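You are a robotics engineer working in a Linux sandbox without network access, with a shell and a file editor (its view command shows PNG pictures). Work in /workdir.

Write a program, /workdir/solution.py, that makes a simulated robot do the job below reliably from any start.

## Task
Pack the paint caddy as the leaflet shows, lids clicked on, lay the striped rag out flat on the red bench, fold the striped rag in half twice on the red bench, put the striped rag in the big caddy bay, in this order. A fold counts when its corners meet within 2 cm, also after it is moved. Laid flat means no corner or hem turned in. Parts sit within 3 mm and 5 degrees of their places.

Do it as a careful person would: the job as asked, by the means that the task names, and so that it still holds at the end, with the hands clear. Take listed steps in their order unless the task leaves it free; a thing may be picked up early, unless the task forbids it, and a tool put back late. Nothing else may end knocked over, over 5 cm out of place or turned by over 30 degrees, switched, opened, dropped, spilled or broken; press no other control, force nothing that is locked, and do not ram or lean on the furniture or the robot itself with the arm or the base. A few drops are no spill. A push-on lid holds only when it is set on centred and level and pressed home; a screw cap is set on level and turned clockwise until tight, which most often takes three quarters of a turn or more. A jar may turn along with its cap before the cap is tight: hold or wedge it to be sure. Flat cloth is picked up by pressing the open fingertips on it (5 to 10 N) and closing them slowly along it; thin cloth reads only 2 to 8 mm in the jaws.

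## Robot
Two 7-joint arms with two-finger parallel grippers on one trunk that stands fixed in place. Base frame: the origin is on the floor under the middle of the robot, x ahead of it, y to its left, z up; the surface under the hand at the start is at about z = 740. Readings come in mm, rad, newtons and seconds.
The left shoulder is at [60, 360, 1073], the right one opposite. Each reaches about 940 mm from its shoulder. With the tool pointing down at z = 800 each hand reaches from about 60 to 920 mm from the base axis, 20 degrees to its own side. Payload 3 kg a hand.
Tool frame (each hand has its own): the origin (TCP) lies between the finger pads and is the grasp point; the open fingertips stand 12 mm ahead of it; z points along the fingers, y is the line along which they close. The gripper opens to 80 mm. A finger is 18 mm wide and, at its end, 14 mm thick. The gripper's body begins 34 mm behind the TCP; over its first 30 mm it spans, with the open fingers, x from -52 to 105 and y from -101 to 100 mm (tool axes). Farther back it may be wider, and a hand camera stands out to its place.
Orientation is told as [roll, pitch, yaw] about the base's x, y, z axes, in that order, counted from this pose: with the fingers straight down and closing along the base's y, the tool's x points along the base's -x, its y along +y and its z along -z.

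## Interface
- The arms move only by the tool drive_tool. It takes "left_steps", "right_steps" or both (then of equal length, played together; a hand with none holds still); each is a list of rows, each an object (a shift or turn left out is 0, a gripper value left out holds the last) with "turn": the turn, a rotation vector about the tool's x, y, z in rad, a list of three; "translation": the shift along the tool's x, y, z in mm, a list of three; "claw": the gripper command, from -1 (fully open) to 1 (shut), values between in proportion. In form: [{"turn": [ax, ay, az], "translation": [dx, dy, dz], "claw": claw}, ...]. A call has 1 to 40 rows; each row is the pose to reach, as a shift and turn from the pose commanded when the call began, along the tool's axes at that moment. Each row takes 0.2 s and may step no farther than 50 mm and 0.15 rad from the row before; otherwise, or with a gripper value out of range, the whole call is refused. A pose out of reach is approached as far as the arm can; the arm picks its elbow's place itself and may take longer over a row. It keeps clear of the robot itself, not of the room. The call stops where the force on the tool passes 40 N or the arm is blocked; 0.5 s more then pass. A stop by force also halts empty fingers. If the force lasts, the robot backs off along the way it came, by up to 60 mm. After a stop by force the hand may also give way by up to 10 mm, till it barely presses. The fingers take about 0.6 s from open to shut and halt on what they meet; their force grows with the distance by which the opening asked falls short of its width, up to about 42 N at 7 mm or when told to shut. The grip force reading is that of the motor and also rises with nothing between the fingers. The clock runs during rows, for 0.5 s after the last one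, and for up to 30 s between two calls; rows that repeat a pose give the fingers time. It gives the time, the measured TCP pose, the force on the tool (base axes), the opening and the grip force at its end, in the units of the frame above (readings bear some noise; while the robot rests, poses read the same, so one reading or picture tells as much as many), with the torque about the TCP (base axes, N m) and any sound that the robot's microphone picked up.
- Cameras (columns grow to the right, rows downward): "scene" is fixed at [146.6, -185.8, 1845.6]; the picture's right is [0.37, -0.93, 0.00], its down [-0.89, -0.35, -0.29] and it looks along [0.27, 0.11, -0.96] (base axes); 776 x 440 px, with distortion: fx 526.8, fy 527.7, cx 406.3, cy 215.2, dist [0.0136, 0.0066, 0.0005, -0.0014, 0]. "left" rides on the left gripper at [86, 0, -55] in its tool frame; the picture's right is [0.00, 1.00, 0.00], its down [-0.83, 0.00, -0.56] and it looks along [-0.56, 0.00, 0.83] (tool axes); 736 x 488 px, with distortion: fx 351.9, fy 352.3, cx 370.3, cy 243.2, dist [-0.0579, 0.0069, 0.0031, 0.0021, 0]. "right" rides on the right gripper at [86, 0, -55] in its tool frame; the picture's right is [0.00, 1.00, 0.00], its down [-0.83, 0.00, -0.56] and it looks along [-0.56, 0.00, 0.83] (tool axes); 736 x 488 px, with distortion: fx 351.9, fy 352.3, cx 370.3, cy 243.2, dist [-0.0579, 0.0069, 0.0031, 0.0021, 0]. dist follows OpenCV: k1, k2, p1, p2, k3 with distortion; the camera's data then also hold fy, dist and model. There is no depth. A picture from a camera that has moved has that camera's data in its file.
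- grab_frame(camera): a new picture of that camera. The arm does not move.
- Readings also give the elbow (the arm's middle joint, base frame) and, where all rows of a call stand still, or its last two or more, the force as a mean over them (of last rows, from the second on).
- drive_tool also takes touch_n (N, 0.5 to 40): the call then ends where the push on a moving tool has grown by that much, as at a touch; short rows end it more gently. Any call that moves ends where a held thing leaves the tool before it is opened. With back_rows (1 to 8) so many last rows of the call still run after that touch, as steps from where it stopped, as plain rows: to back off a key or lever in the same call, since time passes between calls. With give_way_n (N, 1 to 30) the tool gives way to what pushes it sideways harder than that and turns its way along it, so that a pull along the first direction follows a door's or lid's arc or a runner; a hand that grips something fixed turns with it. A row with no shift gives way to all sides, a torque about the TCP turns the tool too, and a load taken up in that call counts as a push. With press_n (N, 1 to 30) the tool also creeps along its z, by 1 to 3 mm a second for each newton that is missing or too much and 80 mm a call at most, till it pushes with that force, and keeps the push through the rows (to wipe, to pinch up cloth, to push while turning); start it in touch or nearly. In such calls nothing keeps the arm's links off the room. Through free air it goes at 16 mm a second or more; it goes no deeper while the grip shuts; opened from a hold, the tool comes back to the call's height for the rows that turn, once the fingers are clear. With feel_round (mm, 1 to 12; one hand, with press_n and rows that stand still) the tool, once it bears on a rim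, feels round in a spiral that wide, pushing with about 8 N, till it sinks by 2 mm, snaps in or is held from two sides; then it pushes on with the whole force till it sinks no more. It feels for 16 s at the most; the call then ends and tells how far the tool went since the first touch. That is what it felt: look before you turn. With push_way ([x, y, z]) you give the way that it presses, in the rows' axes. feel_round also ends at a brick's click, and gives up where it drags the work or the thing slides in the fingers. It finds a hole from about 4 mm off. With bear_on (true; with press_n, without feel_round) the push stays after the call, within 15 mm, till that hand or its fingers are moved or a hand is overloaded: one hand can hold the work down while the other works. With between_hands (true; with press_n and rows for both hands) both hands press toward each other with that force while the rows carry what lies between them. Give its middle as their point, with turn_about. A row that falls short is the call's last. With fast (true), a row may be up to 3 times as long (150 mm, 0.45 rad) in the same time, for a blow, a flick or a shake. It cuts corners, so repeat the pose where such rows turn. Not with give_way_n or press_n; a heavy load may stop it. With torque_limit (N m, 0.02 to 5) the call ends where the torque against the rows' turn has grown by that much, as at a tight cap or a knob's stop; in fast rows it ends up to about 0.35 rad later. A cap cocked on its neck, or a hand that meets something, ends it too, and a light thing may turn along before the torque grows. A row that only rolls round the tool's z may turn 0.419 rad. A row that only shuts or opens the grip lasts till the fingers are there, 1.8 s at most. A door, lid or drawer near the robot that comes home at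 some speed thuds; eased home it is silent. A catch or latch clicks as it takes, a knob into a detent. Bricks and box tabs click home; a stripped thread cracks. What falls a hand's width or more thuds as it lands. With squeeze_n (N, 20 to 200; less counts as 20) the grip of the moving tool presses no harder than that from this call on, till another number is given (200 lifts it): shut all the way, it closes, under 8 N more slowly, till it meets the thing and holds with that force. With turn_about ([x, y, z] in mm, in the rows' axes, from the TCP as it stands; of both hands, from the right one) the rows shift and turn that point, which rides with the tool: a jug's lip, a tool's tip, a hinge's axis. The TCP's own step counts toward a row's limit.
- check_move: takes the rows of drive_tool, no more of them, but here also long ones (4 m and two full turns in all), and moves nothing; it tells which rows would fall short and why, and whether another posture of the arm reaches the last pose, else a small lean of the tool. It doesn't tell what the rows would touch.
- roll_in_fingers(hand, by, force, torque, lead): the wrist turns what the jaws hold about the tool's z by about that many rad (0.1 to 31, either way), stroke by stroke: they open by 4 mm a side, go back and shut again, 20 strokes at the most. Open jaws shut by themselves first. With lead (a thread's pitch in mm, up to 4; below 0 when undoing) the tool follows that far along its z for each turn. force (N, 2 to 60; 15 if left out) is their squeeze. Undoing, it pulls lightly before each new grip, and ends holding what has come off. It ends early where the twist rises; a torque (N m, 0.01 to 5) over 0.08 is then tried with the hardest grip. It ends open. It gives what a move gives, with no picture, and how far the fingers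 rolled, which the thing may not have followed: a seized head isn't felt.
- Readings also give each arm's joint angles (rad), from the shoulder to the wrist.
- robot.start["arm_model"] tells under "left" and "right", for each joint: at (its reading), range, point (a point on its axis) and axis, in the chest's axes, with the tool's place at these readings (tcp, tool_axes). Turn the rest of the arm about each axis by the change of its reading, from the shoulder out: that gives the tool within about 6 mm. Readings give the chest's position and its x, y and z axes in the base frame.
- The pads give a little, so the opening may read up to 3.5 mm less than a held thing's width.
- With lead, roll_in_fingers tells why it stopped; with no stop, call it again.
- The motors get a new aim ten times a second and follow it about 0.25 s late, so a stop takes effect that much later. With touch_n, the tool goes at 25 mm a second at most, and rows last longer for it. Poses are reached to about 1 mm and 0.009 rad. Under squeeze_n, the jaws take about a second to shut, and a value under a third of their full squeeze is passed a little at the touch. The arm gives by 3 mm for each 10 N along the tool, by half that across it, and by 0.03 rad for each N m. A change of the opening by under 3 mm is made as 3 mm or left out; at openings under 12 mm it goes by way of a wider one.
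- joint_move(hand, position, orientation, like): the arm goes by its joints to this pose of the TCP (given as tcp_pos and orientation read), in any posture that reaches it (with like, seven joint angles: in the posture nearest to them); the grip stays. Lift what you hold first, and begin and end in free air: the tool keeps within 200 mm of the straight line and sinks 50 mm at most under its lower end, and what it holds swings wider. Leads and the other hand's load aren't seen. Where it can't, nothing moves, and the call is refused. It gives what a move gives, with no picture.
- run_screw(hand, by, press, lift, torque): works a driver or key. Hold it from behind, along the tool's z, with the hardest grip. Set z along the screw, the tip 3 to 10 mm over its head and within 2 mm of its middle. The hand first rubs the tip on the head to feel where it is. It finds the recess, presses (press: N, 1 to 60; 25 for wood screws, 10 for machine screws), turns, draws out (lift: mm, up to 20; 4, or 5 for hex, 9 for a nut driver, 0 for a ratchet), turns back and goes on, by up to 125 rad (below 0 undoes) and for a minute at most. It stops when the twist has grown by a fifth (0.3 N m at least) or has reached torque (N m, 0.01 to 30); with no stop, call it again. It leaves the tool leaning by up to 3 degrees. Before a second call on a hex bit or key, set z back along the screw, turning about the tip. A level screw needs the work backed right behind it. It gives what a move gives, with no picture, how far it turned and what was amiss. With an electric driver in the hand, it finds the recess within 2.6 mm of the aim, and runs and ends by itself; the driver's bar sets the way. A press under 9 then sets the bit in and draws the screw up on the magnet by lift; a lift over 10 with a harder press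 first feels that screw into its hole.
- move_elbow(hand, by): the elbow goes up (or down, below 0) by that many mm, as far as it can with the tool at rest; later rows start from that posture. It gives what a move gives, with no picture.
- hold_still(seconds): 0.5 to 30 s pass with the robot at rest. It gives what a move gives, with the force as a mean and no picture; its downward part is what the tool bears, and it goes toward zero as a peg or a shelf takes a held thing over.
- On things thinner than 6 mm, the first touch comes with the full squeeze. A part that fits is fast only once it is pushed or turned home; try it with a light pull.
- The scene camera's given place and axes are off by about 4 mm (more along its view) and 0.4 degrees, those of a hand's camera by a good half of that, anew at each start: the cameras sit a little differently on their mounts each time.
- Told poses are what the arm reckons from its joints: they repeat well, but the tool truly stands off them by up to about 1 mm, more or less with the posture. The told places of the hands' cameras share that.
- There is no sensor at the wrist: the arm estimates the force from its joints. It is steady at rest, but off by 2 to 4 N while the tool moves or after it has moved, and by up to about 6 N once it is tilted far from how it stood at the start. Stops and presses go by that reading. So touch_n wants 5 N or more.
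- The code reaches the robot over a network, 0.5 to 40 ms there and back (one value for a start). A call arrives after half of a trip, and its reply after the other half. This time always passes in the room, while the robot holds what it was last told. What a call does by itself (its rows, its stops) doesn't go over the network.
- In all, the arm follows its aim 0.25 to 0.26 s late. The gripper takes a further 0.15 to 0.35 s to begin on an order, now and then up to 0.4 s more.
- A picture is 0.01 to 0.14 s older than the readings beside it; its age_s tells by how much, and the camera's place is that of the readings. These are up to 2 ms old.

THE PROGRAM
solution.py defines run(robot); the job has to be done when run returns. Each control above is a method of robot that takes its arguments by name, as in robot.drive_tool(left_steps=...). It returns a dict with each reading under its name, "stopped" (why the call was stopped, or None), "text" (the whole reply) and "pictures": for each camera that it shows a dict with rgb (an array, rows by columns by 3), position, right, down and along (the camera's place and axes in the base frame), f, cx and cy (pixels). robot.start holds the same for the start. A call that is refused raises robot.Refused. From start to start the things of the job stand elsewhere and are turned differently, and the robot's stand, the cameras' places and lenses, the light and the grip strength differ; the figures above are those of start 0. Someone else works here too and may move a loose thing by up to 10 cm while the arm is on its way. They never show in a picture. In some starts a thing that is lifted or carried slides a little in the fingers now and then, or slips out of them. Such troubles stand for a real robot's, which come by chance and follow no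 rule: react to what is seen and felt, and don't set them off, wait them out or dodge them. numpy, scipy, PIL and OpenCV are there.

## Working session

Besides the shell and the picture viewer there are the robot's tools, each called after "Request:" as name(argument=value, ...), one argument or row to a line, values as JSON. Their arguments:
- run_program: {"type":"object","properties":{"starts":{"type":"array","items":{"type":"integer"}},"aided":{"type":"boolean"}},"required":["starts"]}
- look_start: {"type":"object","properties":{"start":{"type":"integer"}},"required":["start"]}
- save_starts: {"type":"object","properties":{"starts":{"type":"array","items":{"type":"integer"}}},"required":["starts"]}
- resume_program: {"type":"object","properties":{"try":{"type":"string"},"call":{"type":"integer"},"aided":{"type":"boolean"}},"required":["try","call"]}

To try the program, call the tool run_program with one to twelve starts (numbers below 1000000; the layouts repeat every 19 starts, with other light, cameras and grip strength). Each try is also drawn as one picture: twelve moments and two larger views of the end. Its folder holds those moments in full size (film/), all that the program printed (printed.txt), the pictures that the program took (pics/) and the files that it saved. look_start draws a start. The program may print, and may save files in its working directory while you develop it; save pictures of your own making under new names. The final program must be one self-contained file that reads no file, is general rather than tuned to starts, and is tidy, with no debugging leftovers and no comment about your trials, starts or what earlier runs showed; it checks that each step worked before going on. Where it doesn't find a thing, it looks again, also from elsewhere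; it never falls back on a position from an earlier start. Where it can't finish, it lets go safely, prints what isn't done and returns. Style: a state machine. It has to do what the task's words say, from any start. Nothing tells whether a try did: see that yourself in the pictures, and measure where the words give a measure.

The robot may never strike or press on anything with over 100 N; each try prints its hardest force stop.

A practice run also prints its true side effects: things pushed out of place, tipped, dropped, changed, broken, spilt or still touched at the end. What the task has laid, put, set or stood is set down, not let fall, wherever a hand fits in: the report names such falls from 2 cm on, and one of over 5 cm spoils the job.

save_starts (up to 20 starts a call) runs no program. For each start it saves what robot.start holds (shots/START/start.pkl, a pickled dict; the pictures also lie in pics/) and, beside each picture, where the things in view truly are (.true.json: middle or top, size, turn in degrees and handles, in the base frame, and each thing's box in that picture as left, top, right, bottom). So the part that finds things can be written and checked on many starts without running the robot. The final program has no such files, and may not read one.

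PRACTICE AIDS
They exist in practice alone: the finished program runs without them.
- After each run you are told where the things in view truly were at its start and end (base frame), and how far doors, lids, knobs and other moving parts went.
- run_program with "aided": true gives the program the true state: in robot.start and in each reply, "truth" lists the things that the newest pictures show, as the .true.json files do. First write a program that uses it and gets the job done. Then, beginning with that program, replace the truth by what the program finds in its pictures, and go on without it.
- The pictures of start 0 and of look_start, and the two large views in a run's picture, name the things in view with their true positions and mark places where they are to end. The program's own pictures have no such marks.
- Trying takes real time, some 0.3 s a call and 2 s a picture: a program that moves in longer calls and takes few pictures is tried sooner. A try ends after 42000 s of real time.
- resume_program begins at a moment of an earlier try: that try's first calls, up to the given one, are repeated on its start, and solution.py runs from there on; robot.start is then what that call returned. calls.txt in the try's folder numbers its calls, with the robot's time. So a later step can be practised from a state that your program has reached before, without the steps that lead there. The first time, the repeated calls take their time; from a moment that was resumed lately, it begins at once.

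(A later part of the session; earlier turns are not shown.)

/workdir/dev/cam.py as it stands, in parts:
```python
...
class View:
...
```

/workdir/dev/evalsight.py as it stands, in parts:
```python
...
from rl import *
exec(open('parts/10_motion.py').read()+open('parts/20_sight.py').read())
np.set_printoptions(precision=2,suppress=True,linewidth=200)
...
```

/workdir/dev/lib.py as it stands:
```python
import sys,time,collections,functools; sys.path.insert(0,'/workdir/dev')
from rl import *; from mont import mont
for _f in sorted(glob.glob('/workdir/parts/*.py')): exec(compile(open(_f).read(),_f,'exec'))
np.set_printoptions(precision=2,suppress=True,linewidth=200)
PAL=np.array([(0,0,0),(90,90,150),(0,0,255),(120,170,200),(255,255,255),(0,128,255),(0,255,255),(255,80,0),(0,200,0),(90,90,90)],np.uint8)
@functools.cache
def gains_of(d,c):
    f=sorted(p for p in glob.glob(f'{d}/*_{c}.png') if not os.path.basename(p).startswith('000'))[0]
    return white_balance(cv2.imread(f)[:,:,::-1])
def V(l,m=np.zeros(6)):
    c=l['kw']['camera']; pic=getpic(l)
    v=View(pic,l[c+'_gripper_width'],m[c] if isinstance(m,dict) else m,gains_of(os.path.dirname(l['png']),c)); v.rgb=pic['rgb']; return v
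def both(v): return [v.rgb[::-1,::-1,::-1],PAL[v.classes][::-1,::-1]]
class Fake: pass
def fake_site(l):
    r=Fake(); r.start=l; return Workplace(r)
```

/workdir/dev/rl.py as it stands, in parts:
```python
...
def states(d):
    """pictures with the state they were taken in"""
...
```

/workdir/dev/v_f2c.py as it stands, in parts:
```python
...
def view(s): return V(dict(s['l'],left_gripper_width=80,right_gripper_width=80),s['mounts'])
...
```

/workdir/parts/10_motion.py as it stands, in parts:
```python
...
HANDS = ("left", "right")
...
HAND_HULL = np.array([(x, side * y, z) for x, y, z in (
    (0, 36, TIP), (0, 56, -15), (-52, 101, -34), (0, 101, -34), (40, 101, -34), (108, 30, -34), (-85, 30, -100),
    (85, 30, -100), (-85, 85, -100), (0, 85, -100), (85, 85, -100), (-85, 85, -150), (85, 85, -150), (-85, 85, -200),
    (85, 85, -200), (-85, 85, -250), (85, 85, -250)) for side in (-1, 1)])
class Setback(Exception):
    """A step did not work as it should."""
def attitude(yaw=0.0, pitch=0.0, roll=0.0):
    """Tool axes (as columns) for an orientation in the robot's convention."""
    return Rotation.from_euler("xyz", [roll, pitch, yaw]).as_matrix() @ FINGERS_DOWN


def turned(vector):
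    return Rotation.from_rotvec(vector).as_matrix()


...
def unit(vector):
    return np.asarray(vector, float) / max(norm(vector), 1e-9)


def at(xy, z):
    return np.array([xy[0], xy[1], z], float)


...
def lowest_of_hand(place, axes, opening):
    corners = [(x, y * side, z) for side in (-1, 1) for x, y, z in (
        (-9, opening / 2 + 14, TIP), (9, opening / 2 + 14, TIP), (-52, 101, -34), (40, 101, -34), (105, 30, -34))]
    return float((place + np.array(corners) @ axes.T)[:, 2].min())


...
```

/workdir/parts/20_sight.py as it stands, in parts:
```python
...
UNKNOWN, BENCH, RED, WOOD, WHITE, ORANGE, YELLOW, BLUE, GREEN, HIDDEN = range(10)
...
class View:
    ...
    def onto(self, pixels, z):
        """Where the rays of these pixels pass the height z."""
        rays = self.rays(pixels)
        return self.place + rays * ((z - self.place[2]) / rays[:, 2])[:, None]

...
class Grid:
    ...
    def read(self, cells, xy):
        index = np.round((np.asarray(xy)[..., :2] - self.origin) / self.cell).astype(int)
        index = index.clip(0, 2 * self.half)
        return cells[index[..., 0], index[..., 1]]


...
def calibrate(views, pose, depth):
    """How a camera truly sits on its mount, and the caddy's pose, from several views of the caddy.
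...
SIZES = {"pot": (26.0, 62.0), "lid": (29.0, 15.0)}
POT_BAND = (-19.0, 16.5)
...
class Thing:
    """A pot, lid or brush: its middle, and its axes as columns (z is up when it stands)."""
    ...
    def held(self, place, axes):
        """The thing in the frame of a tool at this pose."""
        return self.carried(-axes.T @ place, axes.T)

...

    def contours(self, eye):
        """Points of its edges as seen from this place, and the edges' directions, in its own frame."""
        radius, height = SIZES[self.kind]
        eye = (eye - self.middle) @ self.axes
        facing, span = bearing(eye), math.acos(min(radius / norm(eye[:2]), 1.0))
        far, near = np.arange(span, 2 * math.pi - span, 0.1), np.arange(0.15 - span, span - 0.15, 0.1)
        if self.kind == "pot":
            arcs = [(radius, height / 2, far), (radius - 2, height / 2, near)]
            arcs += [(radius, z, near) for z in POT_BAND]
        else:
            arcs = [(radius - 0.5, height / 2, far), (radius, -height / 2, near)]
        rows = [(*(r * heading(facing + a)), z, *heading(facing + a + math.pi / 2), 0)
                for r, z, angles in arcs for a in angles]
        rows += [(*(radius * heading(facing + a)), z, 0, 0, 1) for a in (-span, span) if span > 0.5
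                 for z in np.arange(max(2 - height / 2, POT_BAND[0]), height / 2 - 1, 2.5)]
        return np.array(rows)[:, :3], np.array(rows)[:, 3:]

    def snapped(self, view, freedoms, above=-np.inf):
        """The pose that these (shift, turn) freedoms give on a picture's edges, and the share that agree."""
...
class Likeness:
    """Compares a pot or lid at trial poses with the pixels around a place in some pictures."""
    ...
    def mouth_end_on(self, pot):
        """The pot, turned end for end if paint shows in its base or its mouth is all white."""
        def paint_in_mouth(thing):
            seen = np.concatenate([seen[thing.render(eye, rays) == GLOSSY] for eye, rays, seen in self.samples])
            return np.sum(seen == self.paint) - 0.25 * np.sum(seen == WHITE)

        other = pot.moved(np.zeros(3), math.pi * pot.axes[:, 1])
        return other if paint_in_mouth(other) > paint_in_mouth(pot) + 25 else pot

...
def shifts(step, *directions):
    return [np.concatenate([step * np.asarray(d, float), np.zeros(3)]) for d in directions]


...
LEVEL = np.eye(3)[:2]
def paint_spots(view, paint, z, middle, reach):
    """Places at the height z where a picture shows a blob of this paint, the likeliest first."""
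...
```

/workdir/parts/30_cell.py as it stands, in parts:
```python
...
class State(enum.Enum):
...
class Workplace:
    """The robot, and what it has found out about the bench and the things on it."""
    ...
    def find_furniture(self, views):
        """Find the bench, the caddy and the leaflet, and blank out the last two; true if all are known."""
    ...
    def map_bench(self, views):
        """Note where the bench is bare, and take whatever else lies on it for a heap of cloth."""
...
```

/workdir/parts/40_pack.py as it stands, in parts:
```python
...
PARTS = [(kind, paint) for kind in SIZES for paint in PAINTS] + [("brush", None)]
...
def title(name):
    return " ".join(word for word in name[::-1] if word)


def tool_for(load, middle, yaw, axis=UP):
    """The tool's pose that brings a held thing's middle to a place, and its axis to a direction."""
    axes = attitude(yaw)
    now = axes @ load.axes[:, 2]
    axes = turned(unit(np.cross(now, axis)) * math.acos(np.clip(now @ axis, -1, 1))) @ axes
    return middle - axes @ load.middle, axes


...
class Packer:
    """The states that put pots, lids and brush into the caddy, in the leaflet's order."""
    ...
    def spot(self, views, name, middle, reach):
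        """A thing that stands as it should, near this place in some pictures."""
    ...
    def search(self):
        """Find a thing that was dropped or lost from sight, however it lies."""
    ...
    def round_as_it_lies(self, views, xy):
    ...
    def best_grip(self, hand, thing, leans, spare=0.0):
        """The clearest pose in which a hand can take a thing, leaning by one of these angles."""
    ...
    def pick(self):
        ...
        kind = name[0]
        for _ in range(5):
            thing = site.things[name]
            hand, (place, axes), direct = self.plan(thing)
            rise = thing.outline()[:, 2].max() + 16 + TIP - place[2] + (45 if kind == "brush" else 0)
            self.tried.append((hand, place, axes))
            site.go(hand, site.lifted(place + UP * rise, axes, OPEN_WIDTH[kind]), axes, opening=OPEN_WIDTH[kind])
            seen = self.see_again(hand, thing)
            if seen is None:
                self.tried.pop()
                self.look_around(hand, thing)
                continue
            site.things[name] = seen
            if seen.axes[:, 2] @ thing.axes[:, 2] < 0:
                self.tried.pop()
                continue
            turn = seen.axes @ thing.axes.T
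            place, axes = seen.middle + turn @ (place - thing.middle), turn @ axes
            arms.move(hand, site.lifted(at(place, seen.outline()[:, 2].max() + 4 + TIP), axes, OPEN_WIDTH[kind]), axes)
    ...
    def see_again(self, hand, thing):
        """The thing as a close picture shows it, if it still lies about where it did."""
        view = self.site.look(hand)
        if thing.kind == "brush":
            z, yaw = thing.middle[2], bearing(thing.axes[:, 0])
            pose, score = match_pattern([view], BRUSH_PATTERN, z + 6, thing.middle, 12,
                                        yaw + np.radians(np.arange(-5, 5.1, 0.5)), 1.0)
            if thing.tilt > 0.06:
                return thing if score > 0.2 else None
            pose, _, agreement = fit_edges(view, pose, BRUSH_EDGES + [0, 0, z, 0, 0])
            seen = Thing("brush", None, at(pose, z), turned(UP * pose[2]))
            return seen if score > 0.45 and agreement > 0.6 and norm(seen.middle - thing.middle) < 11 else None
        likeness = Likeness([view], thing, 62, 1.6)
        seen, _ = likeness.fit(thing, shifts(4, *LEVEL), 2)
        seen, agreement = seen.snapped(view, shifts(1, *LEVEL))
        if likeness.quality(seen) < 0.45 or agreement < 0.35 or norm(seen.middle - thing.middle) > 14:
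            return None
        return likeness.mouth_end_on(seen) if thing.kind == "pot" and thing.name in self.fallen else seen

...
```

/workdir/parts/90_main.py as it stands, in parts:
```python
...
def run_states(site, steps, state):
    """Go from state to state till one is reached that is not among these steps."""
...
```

View /workdir/view/m299.png

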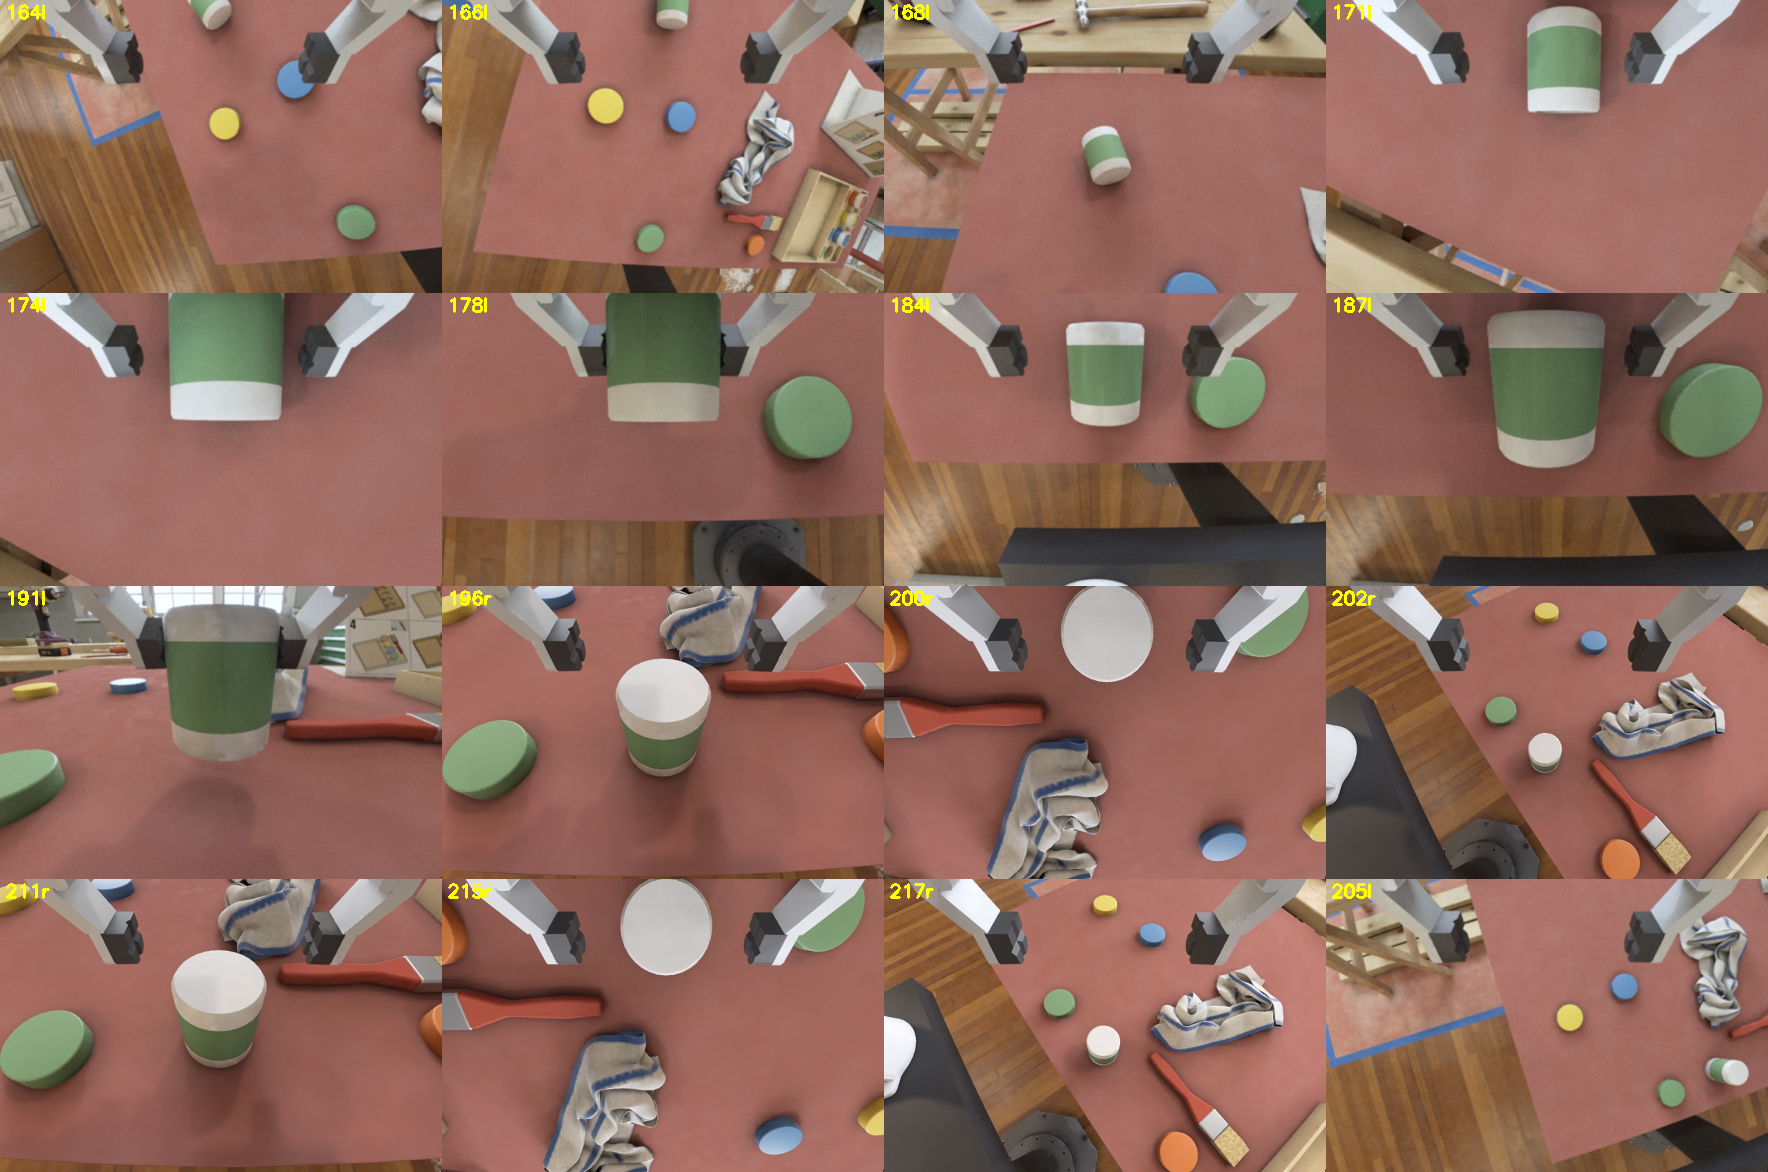

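```bash
cd /workdir/dev; cat > l299.py <<'EOF'
from lib import *
D='/workdir/data/068_start299'
P=sorted([p for p in glob.glob(D+'/pics/*.png') if not os.path.basename(p).startswith('000')],key=lambda p:int(os.path.basename(p).split('_')[0]))
G=[int(l.split()[0]) for l in open(D+'/calls.txt') if 'grab_frame' in l]; M=dict(zip(G,P))
hand_of=lambda n:M[n].split('_')[-1][:-4]
def W(n,m=np.zeros(6),w=80):
    d=json.load(open(M[n][:-4]+'.json')); d['rgb']=np.ascontiguousarray(cv2.imread(M[n])[:,:,::-1]); c=hand_of(n)
    v=View(d,w,m[c] if isinstance(m,dict) else m,gains_of(D+'/pics',c)); v.rgb=d['rgb']; return v
site=fake_site(states('/workdir/data/066_start256')[0][1])
if not os.path.exists(D+'/site.pkl'):
    print(site.find_furniture([W(n) for n in G[:4]]),[hand_of(n) for n in G[:11]])
    cal=lambda ns,c:max((calibrate([W(n) for n in ns],c,dp) for dp in (-8,0,8)),key=lambda r:r[2])
    fit={h:cal([n for n in G[4:10] if hand_of(n)==h],site.caddy) for h in HANDS}; print(fit)
    pickle.dump(dict(bench=site.bench,leaflet=site.leaflet,caddy=fit['right'][1],mounts={h:fit[h][0] for h in HANDS}),open(D+'/site.pkl','wb'))
site.__dict__.update(pickle.load(open(D+'/site.pkl','rb')))
site.packed={('pot',p) for p in ('blue','yellow','orange')}
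pk=Packer(site); pk.name=('pot','green'); pk.fallen.add(pk.name)
EOF
cat > t299.py <<'EOF'
from l299 import *
views=[W(n,site.mounts) for n in (205,206,208,209)]
site.things={name:t for name in PARTS if name not in site.packed and (t:=pk.spot(views,name,site.bench,700))}; site.map_bench(views)
print({k:t.middle for k,t in site.things.items()})
t=pk.round_as_it_lies([W(n,site.mounts) for n in (164,166,168)],W(168,site.mounts).onto(np.array([[736-1106+884+0.,0]]),766)[0][:2]*0+np.array(paint_spots(W(168,site.mounts),'green',762,np.array([800,330.]),200)[0]))
print('lying',t.middle,t.axes[:,2],'eye',W(168).place)
print('cam200',W(200).axes[2],W(200).place)
site.look=lambda h:W(196,site.mounts); up=pk.see_again('right',site.things[pk.name]); print(up.middle,up.axes[:,2])
for lean in (-2.05,-2.1,-2.2,-2.3,-2.5):
    axes=up.axes@attitude(0,lean); print(lean,axes[2,2].round(2),'rise',742-lowest_of_hand(up.middle,axes,80),[pk.best_grip(h,up,(lean,)) is not None for h in HANDS])
    load=up.held(up.middle,axes); axis=unit(at(attitude(0)@load.axes[:,2],0)); p,a=tool_for(load,np.array([500,150,766.]),0,axis); print('   lay: lowest',lowest_of_hand(p,a,72)-740, a[2,2])
print(HAND_HULL, POT_BAND, SIZES)
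cv2.imwrite('/workdir/view/c299.png',np.vstack([np.hstack(both(W(n))) for n in (168,187)]))
EOF
time python3 t299.py; cd ..; sed -n '/def lowest_of_hand/,/^$/p;/^def clearance/,/^$/p' parts/*.py; sed -n '/    def lifted/,/def look_at/p' parts/30_cell.py | head -70
```

```text
True ['left', 'right', 'left', 'right', 'right', 'right', 'right', 'left', 'left', 'left', 'right']
{'left': (array([ 0.82, -1.  , -2.47, -0.  ,  0.  ,  0.  ]), array([ 515. , -350.1,    0. ]), 0.5998427672955975), 'right': (array([ 1.64, -0.46,  0.8 ,  0.  , -0.  ,  0.  ]), array([ 516.34, -349.09,   -0.  ]), 0.9702633814783348)}
{('pot', 'green'): array([407., 120., 771.]), ('lid', 'green'): array([392. , 244. , 747.5]), ('lid', 'blue'): array([656. , 271. , 747.5]), ('lid', 'yellow'): array([624. , 413. , 747.5]), ('lid', 'orange'): array([405. , -78. , 747.5]), ('brush', None): array([474., -39., 748.])}
lying [830. 366. 763.] [-0.93 -0.28 -0.24] eye [ 687.5  365.6 1014.7]
cam200 [ 0.43 -0.01 -0.9 ] [403.9 120.1 929. ]
[407.76 120.07 771.  ] [ 0.  0. -1.]
-2.05 -0.46 rise 1.4663716621272442 [True, True]
   lay: lowest 7.757687938979984 -0.8873623686333756
-2.1 -0.5 rise -1.2778804906537289 [True, True]
   lay: lowest 2.3402774830766475 -0.8632093666488738
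-2.2 -0.59 rise -6.967224988063094 [True, True]
   lay: lowest -8.303739581945251 -0.8084964038195901
-2.3 -0.67 rise -12.87671369032455 [True, True]
   lay: lowest -18.605005020373028 -0.7457052121767203
-2.5 -0.8 rise -14.000027316501132 [True, True]
   lay: lowest -37.77202673289355 -0.5984721441039567
[[   0.  -36.   12.]
 [   0.   36.   12.]
 [   0.  -56.  -15.]
 [   0.   56.  -15.]
 [ -52. -101.  -34.]
 [ -52.  101.  -34.]
 [   0. -101.  -34.]
 [   0.  101.  -34.]
 [  40. -101.  -34.]
 [  40.  101.  -34.]
 [ 108.  -30.  -34.]
 [ 108.   30.  -34.]
 [ -85.  -30. -100.]
 [ -85.   30. -100.]
 [  85.  -30. -100.]
 [  85.   30. -100.]
 [ -85.  -85. -100.]
 [ -85.   85. -100.]
 [   0.  -85. -100.]
 [   0.   85. -100.]
 [  85.  -85. -100.]
 [  85.   85. -100.]
 [ -85.  -85. -150.]
 [ -85.   85. -150.]
 [  85.  -85. -150.]
 [  85.   85. -150.]
 [ -85.  -85. -200.]
 [ -85.   85. -200.]
 [  85.  -85. -200.]
 [  85.   85. -200.]
 [ -85.  -85. -250.]
 [ -85.   85. -250.]
 [  85.  -85. -250.]
 [  85.   85. -250.]] (-19.0, 16.5) {'pot': (26.0, 62.0), 'lid': (29.0, 15.0)}
def clearance(place, axes, opening, points):
    """How far the hand at this pose stays from points that stand on the bench."""
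    x, y, z = ((points - place) @ axes).T
    y, half = abs(y), opening / 2
    parts = [(-10, 10, half, half + 16, TIP), (-11, 11, half, half + 28, -15),
             (-52, 40, -1e3, 101, -34), (40, 108, -1e3, 30, -34), (-85, 85, -1e3, 85, -100)]
    return min(np.max([x0 - x, x - x1, y0 - y, y - y1, 2 * (z - front)], axis=0).min()
               for x0, x1, y0, y1, front in parts)

def lowest_of_hand(place, axes, opening):
    corners = [(x, y * side, z) for side in (-1, 1) for x, y, z in (
        (-9, opening / 2 + 14, TIP), (9, opening / 2 + 14, TIP), (-52, 101, -34), (40, 101, -34), (105, 30, -34))]
    return float((place + np.array(corners) @ axes.T)[:, 2].min())

    def lifted(self, place, axes, opening):
        """The lowest place above this one at which the hand is clear of everything."""
        points = self.obstacles()
        while clearance(place, axes, opening, points) < 6:
            place = place + 2 * UP
        return place

    def way(self, hand, place, axes, load=None):
        """The lowest route on which the hand and its load pass over everything."""
        points = self.obstacles(load.name if load else None)
        start = self.arms.aim[hand][0]
        floor = BENCH_Z + 60 if norm((place - start)[:2]) > 15 else BENCH_Z
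        for height in np.arange(max(min(start[2], place[2]), floor), BENCH_Z + 330, 10).tolist() + [BENCH_Z + 330]:
            route = self.arms.route(hand, place, axes, height)
            poses = [(p + share * (q - p), a @ turned(share * turn_between(a, b)))
                     for (p, a), (q, b) in zip(route, route[1:-1]) for share in (0.0, 0.25, 0.5, 0.75, 1.0)]
            if all(self._passes(*pose, points, load) for pose in poses):
                break
        return route

    @staticmethod
    def _passes(place, axes, points, load):
        points = points[(abs(points - place)[:, :2] < 230).all(axis=1) & (points[:, 2] > place[2] - 130)]
        if load is not None:
            shape = load.carried(place, axes).outline()
            low, high = shape.min(axis=0) - (20, 20, 16), shape.max(axis=0) + (20, 20, 1e3)
            if low[2] < BENCH_Z + 10 or ((points > low) & (points < high)).all(axis=1).any():
                return False
        return not len(points) or min(clearance(place, axes, gap, points) for gap in (0, JAW)) > 24

    def go(self, hand, place, axes, load=None, opening=None):
        """Take a hand to a pose while the other one, unless it holds the rag, gets out of its way."""
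        routes = {hand: self.way(hand, place, axes, load)}
        other = OTHER[hand]
        aside, facing = PARKING[other]
        aside = aside + (0, SIDE[other] * max(420 - SIDE[other] * (aside - place)[1], 0), 0)
        if other not in self.busy and norm(self.arms.aim[other][0] - aside) > 20:
            routes[other] = self.way(other, aside, facing)
        self.arms.travel(routes, opening={hand: opening})

    def find_furniture(self, views):
        """Find the bench, the caddy and the leaflet, and blank out the last two; true if all are known."""
        if self.bench is None:
            bench, score = match_pattern(views, BENCH_PATTERN, BENCH_Z, (650, 0), 300,
                                         np.radians(np.arange(-16, 16.1, 1)), 4.0)
            if score < 0.2:
                return False
            self.bench = bench
        for view in views:
            self.hide_contents(view)
        caddy, score = max((find_pattern([view], CADDY_PATTERN, CADDY_TOP, self.bench, 520) for view in views[1::2]),
                           key=lambda found: found[1])
        if score < 0.45:
            return False
        self.caddy = caddy
        for view in views:
            self.hide_caddy(view)
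        if self.leaflet is None:
            leaflet, score = match_pattern(views, LEAFLET_PATTERN, BENCH_Z, self.bench, 520,
                                           self.bench[2] + np.radians(np.arange(-40, 40.1, 2)), 4.0)
            if score < 0.3 or not self.on_bench(placed(leaflet, (100, 0)), 60):
                return False
            self.leaflet = leaflet
        for view in views:
            self.hide_leaflet(view)
        return True

    def hide_contents(self, view):
        """Blank out what is packed, since pots and lids look like the caddy's labels."""
        for name in self.packed:
real	0m7.637s
user	0m7.304s
sys	0m0.616s
```

View /workdir/view/c299.png

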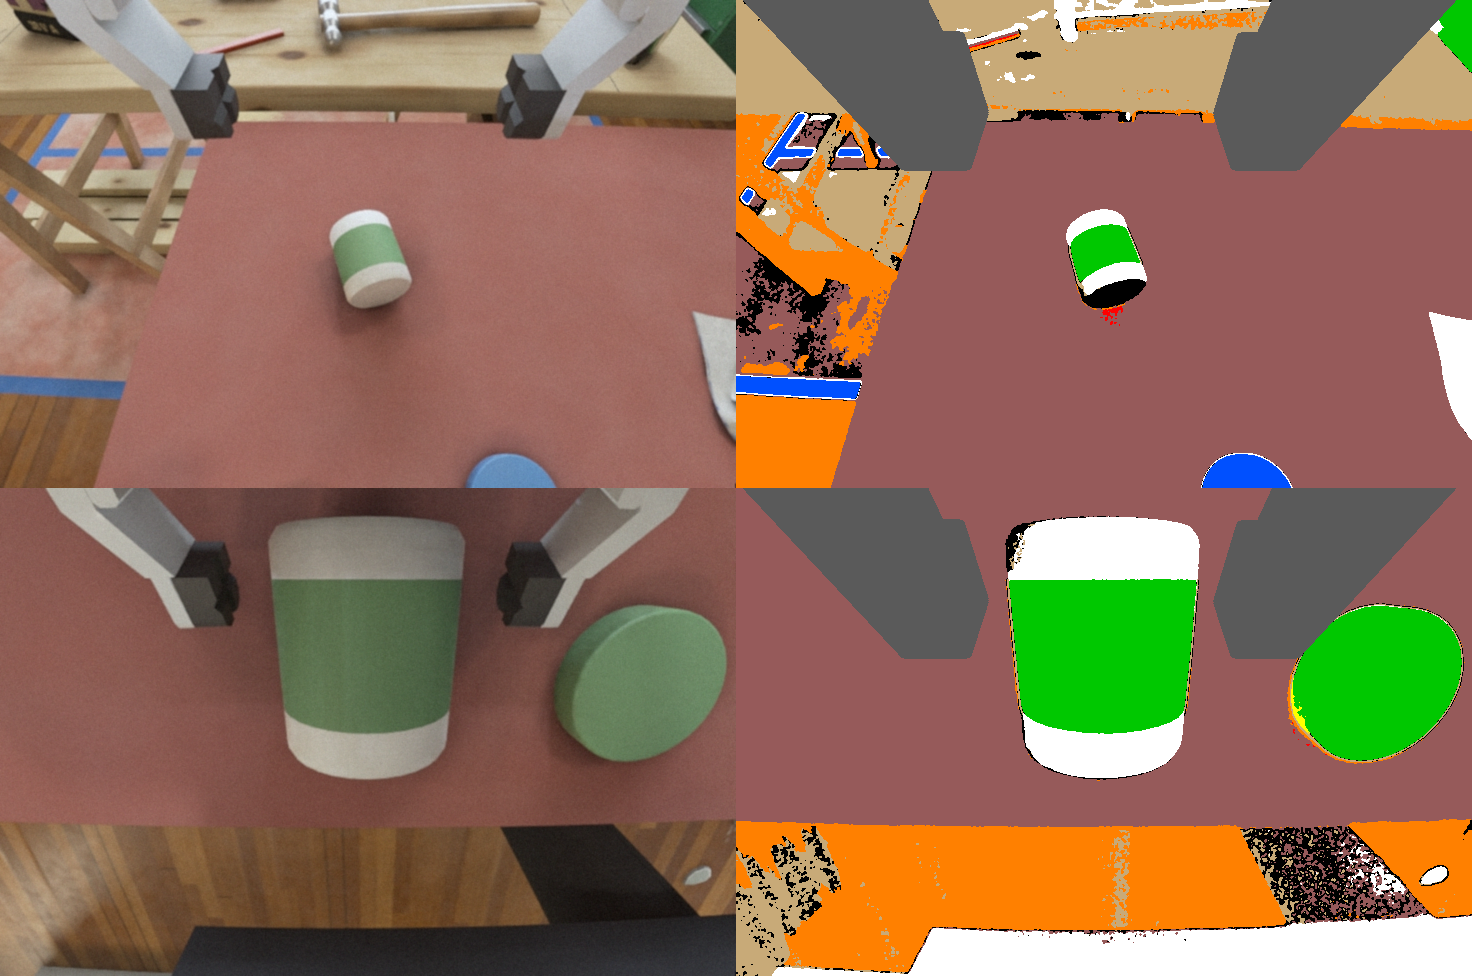

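```bash
cd /workdir; cp parts/20_sight.py dev/20_sight_068.py.txt; cp parts/40_pack.py dev/40_pack_068.py.txt; grep -n "HIDDEN = \|^GLARED\|^TINTED" parts/20_sight.py; cat dev/t_pot.py; cat > /tmp/p69.py <<'EOF'
import re
def sub(path, old, new):
    s = open(path).read(); assert s.count(old) == 1, (path, old); open(path, 'w').write(s.replace(old, new))
S, P = 'parts/20_sight.py', 'parts/40_pack.py'
first = re.search(r'^(\w+), .*HIDDEN = range', open(S).read(), re.M).group(1); print('class 0 is', first)
sub(S, '''if paint shows in its base or its mouth is all white."""''', '''if paint shows in its base or its mouth has no colour."""''')
sub(S, '0.25 * np.sum(seen == WHITE)', f'0.25 * np.isin(seen, (WHITE, {first})).sum()')
sub(S, '''    def contours(self, eye):
        """Points of its edges as seen from this place, and the edges' directions, in its own frame."""
        radius, height = SIZES[self.kind]
        eye = (eye - self.middle) @ self.axes
''', '''    def shows_only_base(self, eye):
        """Whether it is a pot that turns its plain base to this place, so that no paint is to be seen."""
        return self.kind == "pot" and unit(eye - self.middle) @ self.axes[:, 2] < -0.93

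    def contours(self, eye):
        """Points of its edges as seen from this place, and the edges' directions, in its own frame."""
        radius, height = SIZES[self.kind]
        only_base, eye = self.shows_only_base(eye), (eye - self.middle) @ self.axes
''')
sub(S, '''        if self.kind == "pot":
            arcs = [(radius, height / 2, far),''', '''        if only_base:
            arcs = [(radius, 2 - height / 2, far)]
        elif self.kind == "pot":
            arcs = [(radius, height / 2, far),''')
sub(P, '''        likeness = Likeness([view], thing, 62, 1.6)
''', '''        if thing.shows_only_base(view.place):
            seen, agreement = thing.snapped(view, shifts(1, *LEVEL))
            return seen if agreement > 0.35 else None
        likeness = Likeness([view], thing, 62, 1.6)
''')
sub(P, '''        if thing.kind == "brush":
            return thing
        freedoms''', '''        if thing.kind == "brush" or thing.shows_only_base(view.place):
            return thing
        freedoms''')
sub(P, '''        if seen is None:
            raise Setback(f"the {title(thing.name)} is no longer''', '''        if seen is None:
            self.doubtful.add(thing.name)
            raise Setback(f"the {title(thing.name)} is no longer''')
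EOF
python3 /tmp/p69.py; cd dev; cat > t299b.py <<'EOF'
from l299 import *
t=pk.round_as_it_lies([W(n,site.mounts) for n in (164,166,168)],np.array(paint_spots(W(168,site.mounts),'green',762,np.array([800,330.]),200)[0])); print('lying',t.middle,t.axes[:,2])
t=pk.round_as_it_lies([W(n,site.mounts) for n in (134,136,138)],np.array(paint_spots(W(138,site.mounts),'green',762,np.array([800,330.]),200)[0])); print('first',t.middle,t.axes[:,2])
for n in (200,215):
  for off in ((0,0,0),(3,0,0),(0,-3,0),(20,0,0)):
    up=Thing('pot','green',np.array([407.76,120.07,771])+off,turned([0,math.pi,0])); v=W(n,site.mounts)
    s,a=up.snapped(v,shifts(1,*LEVEL)); print(n,off,up.shows_only_base(v.place),s.middle,round(a,2))
a=lambda v:f'np.array({np.round(v,5).tolist()})'
open('/workdir/dev/e30.py','w').write(f"""

def run(robot):
    robot.start = robot.hold_still(seconds=0.5); site = Workplace(robot)
    site.packed = {{('pot', p) for p in ('blue', 'yellow', 'orange')}}
    site.bench, site.caddy, site.leaflet = {a(site.bench)}, {a(site.caddy)}, {a(site.leaflet)}
    site.mounts = dict(right={a(site.mounts['right'])}, left={a(site.mounts['left'])})
    site.gains = dict(right={a(gains_of(D+'/pics','right'))}, left={a(gains_of(D+'/pics','left'))})
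    packer = Packer(site); packer.name = ('pot', 'green'); packer.fallen.add(packer.name)
    global PATIENCE
    PATIENCE = robot.start['time'] + 110
    def choose():
        return State.DONE if ('pot', 'green') in site.packed else packer.choose()
    def pick():
        t = site.things[packer.name]; print('   pot', t.middle.round(), t.axes[:, 2].round(2))
        return packer.pick() if site.arms.reading['time'] < PATIENCE + 50 else State.GIVE_UP
    packing = {{State.SURVEY: packer.survey, State.CHOOSE: choose, State.SEARCH: packer.search,
               State.NUDGE: packer.nudge, State.PICK: pick, State.SET_DOWN: packer.set_down,
               State.SEAT_POT: packer.seat_pot, State.RECOVER: packer.recover}}
    print(run_states(site, packing, State.SURVEY))
""")
EOF
python3 t299b.py; timeout 100 python3 t_pot.py | tail -30
```

```text
6:UNKNOWN, BENCH, RED, WOOD, WHITE, ORANGE, YELLOW, BLUE, GREEN, HIDDEN = range(10)
348:GLARED = {GREEN: [WHITE], BLUE: [WHITE], YELLOW: [WHITE, WOOD], ORANGE: [WHITE, UNKNOWN]}
349:TINTED = {GREEN: [], BLUE: [], YELLOW: [WOOD, UNKNOWN], ORANGE: [WOOD, UNKNOWN]}
import json, glob, cv2, numpy as np, math
exec(''.join(open(f).read() for f in sorted(glob.glob('/workdir/parts/*.py'))))
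D = '/workdir/runs/065_start264/pics/'
gains = white_balance(cv2.imread(D + '003_right.png')[..., ::-1])
def V(n):
    p = json.load(open(D + f'{n}_right.json')); p['rgb'] = cv2.imread(D + f'{n}_right.png')[..., ::-1]
    return View(p, 80, np.zeros(6), gains)
class S:
    def ground(s, xy): return 740.
pk = Packer.__new__(Packer); pk.site = S(); pk.name = ('pot', 'orange')
def score(lk, t):
    seen = np.concatenate([seen[t.render(eye, rays) == GLOSSY] for eye, rays, seen in lk.samples]); return len(seen), int((seen == lk.paint).sum()), int((seen == WHITE).sum())
def show(tag, lk, t):
    o = t.moved(np.zeros(3), math.pi * t.axes[:, 1])
    print(tag, t.middle.round(), t.axes[:, 2].round(2), score(lk, t), score(lk, o), 'flip' if lk.mouth_end_on(t) is not t else 'keep', round(lk.quality(t), 2), round(lk.quality(o), 2), lk.score(t), lk.score(o))
vs = [V(n) for n in (129, 131, 133)]
xy = vs[0].onto([[736 - (921 - 736) * 2, 488 - (362 - 244) * 2]], 766)[0][:2]
t = pk.round_as_it_lies(vs, xy); show('search', Likeness(vs, t, 56, 1.2), t)
lk = Likeness([V(136)], t, 62, 1.6); s, _ = lk.fit(t, shifts(4, *LEVEL), 2); show(136, lk, s)
v = V(161); xy = v.onto([[736 - (1281 - 1104) * 2, 488 - (818 - 732) * 2]], 802)[0]
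t = Thing('pot', 'orange', at(xy, 771)); lk = Likeness([v], t, 62, 1.6); s, _ = lk.fit(t, shifts(4, *LEVEL), 2); show(161, lk, s)
for d in [(15, 0), (-15, 0), (0, 18), (0, -18), (25, 20), (-25, -20), (-20, 25), (20, -25)]:
    t = pk.round_as_it_lies(vs, np.array([518., -81]) + d)
    if t: show(d, Likeness(vs, t, 56, 1.2), t)
    else: print(d, None)
class 0 is UNKNOWN
lying [830. 366. 763.] [-0.93 -0.28 -0.24]
first [783.   365.5  777.75] [0.45 0.43 0.78]
200 (0, 0, 0) True [406.49 120.15 771.  ] 0.93
200 (3, 0, 0) True [406.49 120.15 771.  ] 0.93
200 (0, -3, 0) True [406.49 120.15 771.  ] 0.93
200 (20, 0, 0) True [428.4  119.97 771.  ] 0.03
215 (0, 0, 0) True [406.42 120.21 771.  ] 0.93
215 (3, 0, 0) True [406.42 120.21 771.  ] 0.93
215 (0, -3, 0) True [406.42 120.21 771.  ] 0.93
215 (20, 0, 0) True [427.79 117.27 771.  ] 0.05
[ WARN:0@0.354] global loadsave.cpp:275 findDecoder imread_('/workdir/runs/065_start264/pics/003_right.png'): can't open/read file: check file path/integrity
Traceback (most recent call last):
  File "/workdir/dev/t_pot.py", line 4, in <module>
    gains = white_balance(cv2.imread(D + '003_right.png')[..., ::-1])
                          ~~~~~~~~~~~~~~~~~~~~~~~~~~~~~~~^^^^^^^^^^^
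TypeError: 'NoneType' object is not subscriptable
```

```bash
cd /workdir; ls parts dev | head -100; grep -n "PATIENCE" solution.py parts/*.py; cat dev/e30.py; diff dev/20_sight_068.py.txt parts/20_sight.py; diff dev/40_pack_068.py.txt parts/40_pack.py
```

```text
dev:
20_sight_065.py.txt
20_sight_066.py.txt
20_sight_068.py.txt
30_cell_067.py.txt
40_pack_065.py.txt
40_pack_066.py.txt
40_pack_068.py.txt
45_cloth_031.py.txt
45_cloth_041.py.txt
45_cloth_059.py.txt
45_cloth_061.py.txt
50_rag_023.py.txt
50_rag_026.py.txt
50_rag_031.py.txt
50_rag_032.py.txt
50_rag_033.py.txt
50_rag_034.py.txt
50_rag_041.py.txt
50_rag_042.py.txt
50_rag_059.py.txt
50_rag_061.py.txt
50_rag_062.py.txt
50_rag_063.py.txt
50_rag_065.py.txt
50_rag_066.py.txt
50_rag_067.py.txt
50_rag_tandem.py.txt
90_main_063.py.txt
base0.py
build.sh
cam.py
colstat.py
ctx.py
cu.py
d_feat.py
d_fold2.py
d_hems.py
e1.py
e10.py
e11.py
e12.py
e2.py
e20.py
e3.py
e30.py
e4.py
e4_016.py
e4_021.py
e5.py
e6.py
e7.py
e8.py
e9.py
ed.py
evalsight.py
fz.py
g_fit.py
g_fit2.py
g_fit3.py
l299.py
last.sh
lg.sh
lib.py
mksite.py
mont.py
pm.sh
rl.py
rs.sh
rx.py
s_2.py
s_b.py
s_corner.py
s_corner2.py
s_drag.py
s_drag2.py
s_drag3.py
s_drag4.py
s_end.py
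s_f1.py
s_f1b.py
s_f1c.py
s_face.py
s_flip.py
s_fold.py
s_grip.py
s_grip2.py
s_land.py
s_o.py
s_pre.py
s_q.py
s_share.py
s_sm.py
s_spread.py
s_st.py
s_stop.py
s_stop2.py
s_stop3.py
s_stow.py
s_stow2.py
solution.py:811:PATIENCE = 11000.0
solution.py:849:        return self.arms.reading["time"] > PATIENCE
parts/30_cell.py:36:PATIENCE = 11000.0
parts/30_cell.py:74:        return self.arms.reading["time"] > PATIENCE


def run(robot):
    robot.start = robot.hold_still(seconds=0.5); site = Workplace(robot)
    site.packed = {('pot', p) for p in ('blue', 'yellow', 'orange')}
    site.bench, site.caddy, site.leaflet = np.array([670.0, -76.0, 0.0]), np.array([516.34367, -349.09428, -0.00106]), np.array([750.0, -364.0, -0.13963])
    site.mounts = dict(right=np.array([1.64348, -0.45643, 0.79559, 0.00123, -0.00124, 0.0]), left=np.array([0.8212, -1.00421, -2.467, -0.00124, 9e-05, 0.0]))
    site.gains = dict(right=np.array([0.97753, 1.0, 1.03237]), left=np.array([1.04226, 1.0, 1.00217]))
    packer = Packer(site); packer.name = ('pot', 'green'); packer.fallen.add(packer.name)
    global PATIENCE
    PATIENCE = robot.start['time'] + 110
    def choose():
        return State.DONE if ('pot', 'green') in site.packed else packer.choose()
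    def pick():
        t = site.things[packer.name]; print('   pot', t.middle.round(), t.axes[:, 2].round(2))
        return packer.pick() if site.arms.reading['time'] < PATIENCE + 50 else State.GIVE_UP
    packing = {State.SURVEY: packer.survey, State.CHOOSE: choose, State.SEARCH: packer.search,
               State.NUDGE: packer.nudge, State.PICK: pick, State.SET_DOWN: packer.set_down,
               State.SEAT_POT: packer.seat_pot, State.RECOVER: packer.recover}
    print(run_states(site, packing, State.SURVEY))
410a411,414
>     def shows_only_base(self, eye):
>         """Whether it is a pot that turns its plain base to this place, so that no paint is to be seen."""
>         return self.kind == "pot" and unit(eye - self.middle) @ self.axes[:, 2] < -0.93
> 
414c418
<         eye = (eye - self.middle) @ self.axes
---
>         only_base, eye = self.shows_only_base(eye), (eye - self.middle) @ self.axes
417c421,423
<         if self.kind == "pot":
---
>         if only_base:
>             arcs = [(radius, 2 - height / 2, far)]
>         elif self.kind == "pot":
493c499
<         """The pot, turned end for end if paint shows in its base or its mouth is all white."""
---
>         """The pot, turned end for end if paint shows in its base or its mouth has no colour."""
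496c502
<             return np.sum(seen == self.paint) - 0.25 * np.sum(seen == WHITE)
---
>             return np.sum(seen == self.paint) - 0.25 * np.isin(seen, (WHITE, UNKNOWN)).sum()
322a323,325
>         if thing.shows_only_base(view.place):
>             seen, agreement = thing.snapped(view, shifts(1, *LEVEL))
>             return seen if agreement > 0.35 else None
346a350
>             self.doubtful.add(thing.name)
362c366
<         if thing.kind == "brush":
---
>         if thing.kind == "brush" or thing.shows_only_base(view.place):
```

```bash
cd /workdir; cat dev/l299.py; cat dev/t299b.py; grep -n "def mouth_end_on" -A45 parts/20_sight.py
```

```text
from lib import *
D='/workdir/data/068_start299'
P=sorted([p for p in glob.glob(D+'/pics/*.png') if not os.path.basename(p).startswith('000')],key=lambda p:int(os.path.basename(p).split('_')[0]))
G=[int(l.split()[0]) for l in open(D+'/calls.txt') if 'grab_frame' in l]; M=dict(zip(G,P))
hand_of=lambda n:M[n].split('_')[-1][:-4]
def W(n,m=np.zeros(6),w=80):
    d=json.load(open(M[n][:-4]+'.json')); d['rgb']=np.ascontiguousarray(cv2.imread(M[n])[:,:,::-1]); c=hand_of(n)
    v=View(d,w,m[c] if isinstance(m,dict) else m,gains_of(D+'/pics',c)); v.rgb=d['rgb']; return v
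site=fake_site(states('/workdir/data/066_start256')[0][1])
if not os.path.exists(D+'/site.pkl'):
    print(site.find_furniture([W(n) for n in G[:4]]),[hand_of(n) for n in G[:11]])
    cal=lambda ns,c:max((calibrate([W(n) for n in ns],c,dp) for dp in (-8,0,8)),key=lambda r:r[2])
    fit={h:cal([n for n in G[4:10] if hand_of(n)==h],site.caddy) for h in HANDS}; print(fit)
    pickle.dump(dict(bench=site.bench,leaflet=site.leaflet,caddy=fit['right'][1],mounts={h:fit[h][0] for h in HANDS}),open(D+'/site.pkl','wb'))
site.__dict__.update(pickle.load(open(D+'/site.pkl','rb')))
site.packed={('pot',p) for p in ('blue','yellow','orange')}
pk=Packer(site); pk.name=('pot','green'); pk.fallen.add(pk.name)
from l299 import *
t=pk.round_as_it_lies([W(n,site.mounts) for n in (164,166,168)],np.array(paint_spots(W(168,site.mounts),'green',762,np.array([800,330.]),200)[0])); print('lying',t.middle,t.axes[:,2])
t=pk.round_as_it_lies([W(n,site.mounts) for n in (134,136,138)],np.array(paint_spots(W(138,site.mounts),'green',762,np.array([800,330.]),200)[0])); print('first',t.middle,t.axes[:,2])
for n in (200,215):
  for off in ((0,0,0),(3,0,0),(0,-3,0),(20,0,0)):
    up=Thing('pot','green',np.array([407.76,120.07,771])+off,turned([0,math.pi,0])); v=W(n,site.mounts)
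    s,a=up.snapped(v,shifts(1,*LEVEL)); print(n,off,up.shows_only_base(v.place),s.middle,round(a,2))
a=lambda v:f'np.array({np.round(v,5).tolist()})'
open('/workdir/dev/e30.py','w').write(f"""

def run(robot):
    robot.start = robot.hold_still(seconds=0.5); site = Workplace(robot)
    site.packed = {{('pot', p) for p in ('blue', 'yellow', 'orange')}}
    site.bench, site.caddy, site.leaflet = {a(site.bench)}, {a(site.caddy)}, {a(site.leaflet)}
    site.mounts = dict(right={a(site.mounts['right'])}, left={a(site.mounts['left'])})
    site.gains = dict(right={a(gains_of(D+'/pics','right'))}, left={a(gains_of(D+'/pics','left'))})
    packer = Packer(site); packer.name = ('pot', 'green'); packer.fallen.add(packer.name)
    global PATIENCE
    PATIENCE = robot.start['time'] + 110
    def choose():
        return State.DONE if ('pot', 'green') in site.packed else packer.choose()
    def pick():
        t = site.things[packer.name]; print('   pot', t.middle.round(), t.axes[:, 2].round(2))
        return packer.pick() if site.arms.reading['time'] < PATIENCE + 50 else State.GIVE_UP
    packing = {{State.SURVEY: packer.survey, State.CHOOSE: choose, State.SEARCH: packer.search,
               State.NUDGE: packer.nudge, State.PICK: pick, State.SET_DOWN: packer.set_down,
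               State.SEAT_POT: packer.seat_pot, State.RECOVER: packer.recover}}
    print(run_states(site, packing, State.SURVEY))
""")
498:    def mouth_end_on(self, pot):
499-        """The pot, turned end for end if paint shows in its base or its mouth has no colour."""
500-        def paint_in_mouth(thing):
501-            seen = np.concatenate([seen[thing.render(eye, rays) == GLOSSY] for eye, rays, seen in self.samples])
502-            return np.sum(seen == self.paint) - 0.25 * np.isin(seen, (WHITE, UNKNOWN)).sum()
503-
504-        other = pot.moved(np.zeros(3), math.pi * pot.axes[:, 1])
505-        return other if paint_in_mouth(other) > paint_in_mouth(pot) + 25 else pot
506-
507-    def quality(self, thing):
508-        """From 0 to 1: how surely the pictures show this thing at this pose."""
509-        parts = np.concatenate([thing.render(eye, rays) for eye, rays, _ in self.samples])
510-        seen = np.concatenate([seen for _, _, seen in self.samples])
511-        around = np.concatenate([thing.covers(eye, rays, 9.0) & ~thing.covers(eye, rays, 4.0)
512-                                 for eye, rays, _ in self.samples])
513-
514-        def share(where, wanted):
515-            shown = seen[where & (seen != HIDDEN)]
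516-            return float(np.isin(shown, wanted).mean()) if len(shown) > 0.45 * where.sum() else 0.0
517-
518-        coloured = (parts == PAINTED) | (parts == GLOSSY)
519-        sure = share(coloured, self.paint)
520-        glared = share(parts == GLOSSY, GLARED[self.paint]) * np.sum(parts == GLOSSY) / max(coloured.sum(), 1)
521-        quality = sure + min(0.6 * glared, 4 * sure) - max(share(around, self.paint) - 0.25, 0.0)
522-        rim = share(parts == PLAIN, [WHITE] + TINTED[self.paint])
523-        return min(quality, 0.4 + rim) if thing.kind == "pot" else quality
524-
525-
526-def shifts(step, *directions):
527-    return [np.concatenate([step * np.asarray(d, float), np.zeros(3)]) for d in directions]
528-
529-
530-def turns(step, *directions):
531-    return [np.concatenate([np.zeros(3), step * np.asarray(d, float)]) for d in directions]
532-
533-
534-LEVEL = np.eye(3)[:2]
535-
536-
537-def paint_spots(view, paint, z, middle, reach):
538-    """Places at the height z where a picture shows a blob of this paint, the likeliest first."""
539-    grid = Grid(middle, reach + 60, 4.0)
540-    seen = view.classes_at(grid.level(z))
541-    mask = (seen == PAINTS[paint]).astype(np.float32)
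542-    blob = cv2.GaussianBlur(mask, (0, 0), 4) - cv2.GaussianBlur(mask, (0, 0), 12)
543-    ground = cv2.GaussianBlur(np.isin(seen, (BENCH, RED, WOOD)).astype(np.float32), (0, 0), 12)
```

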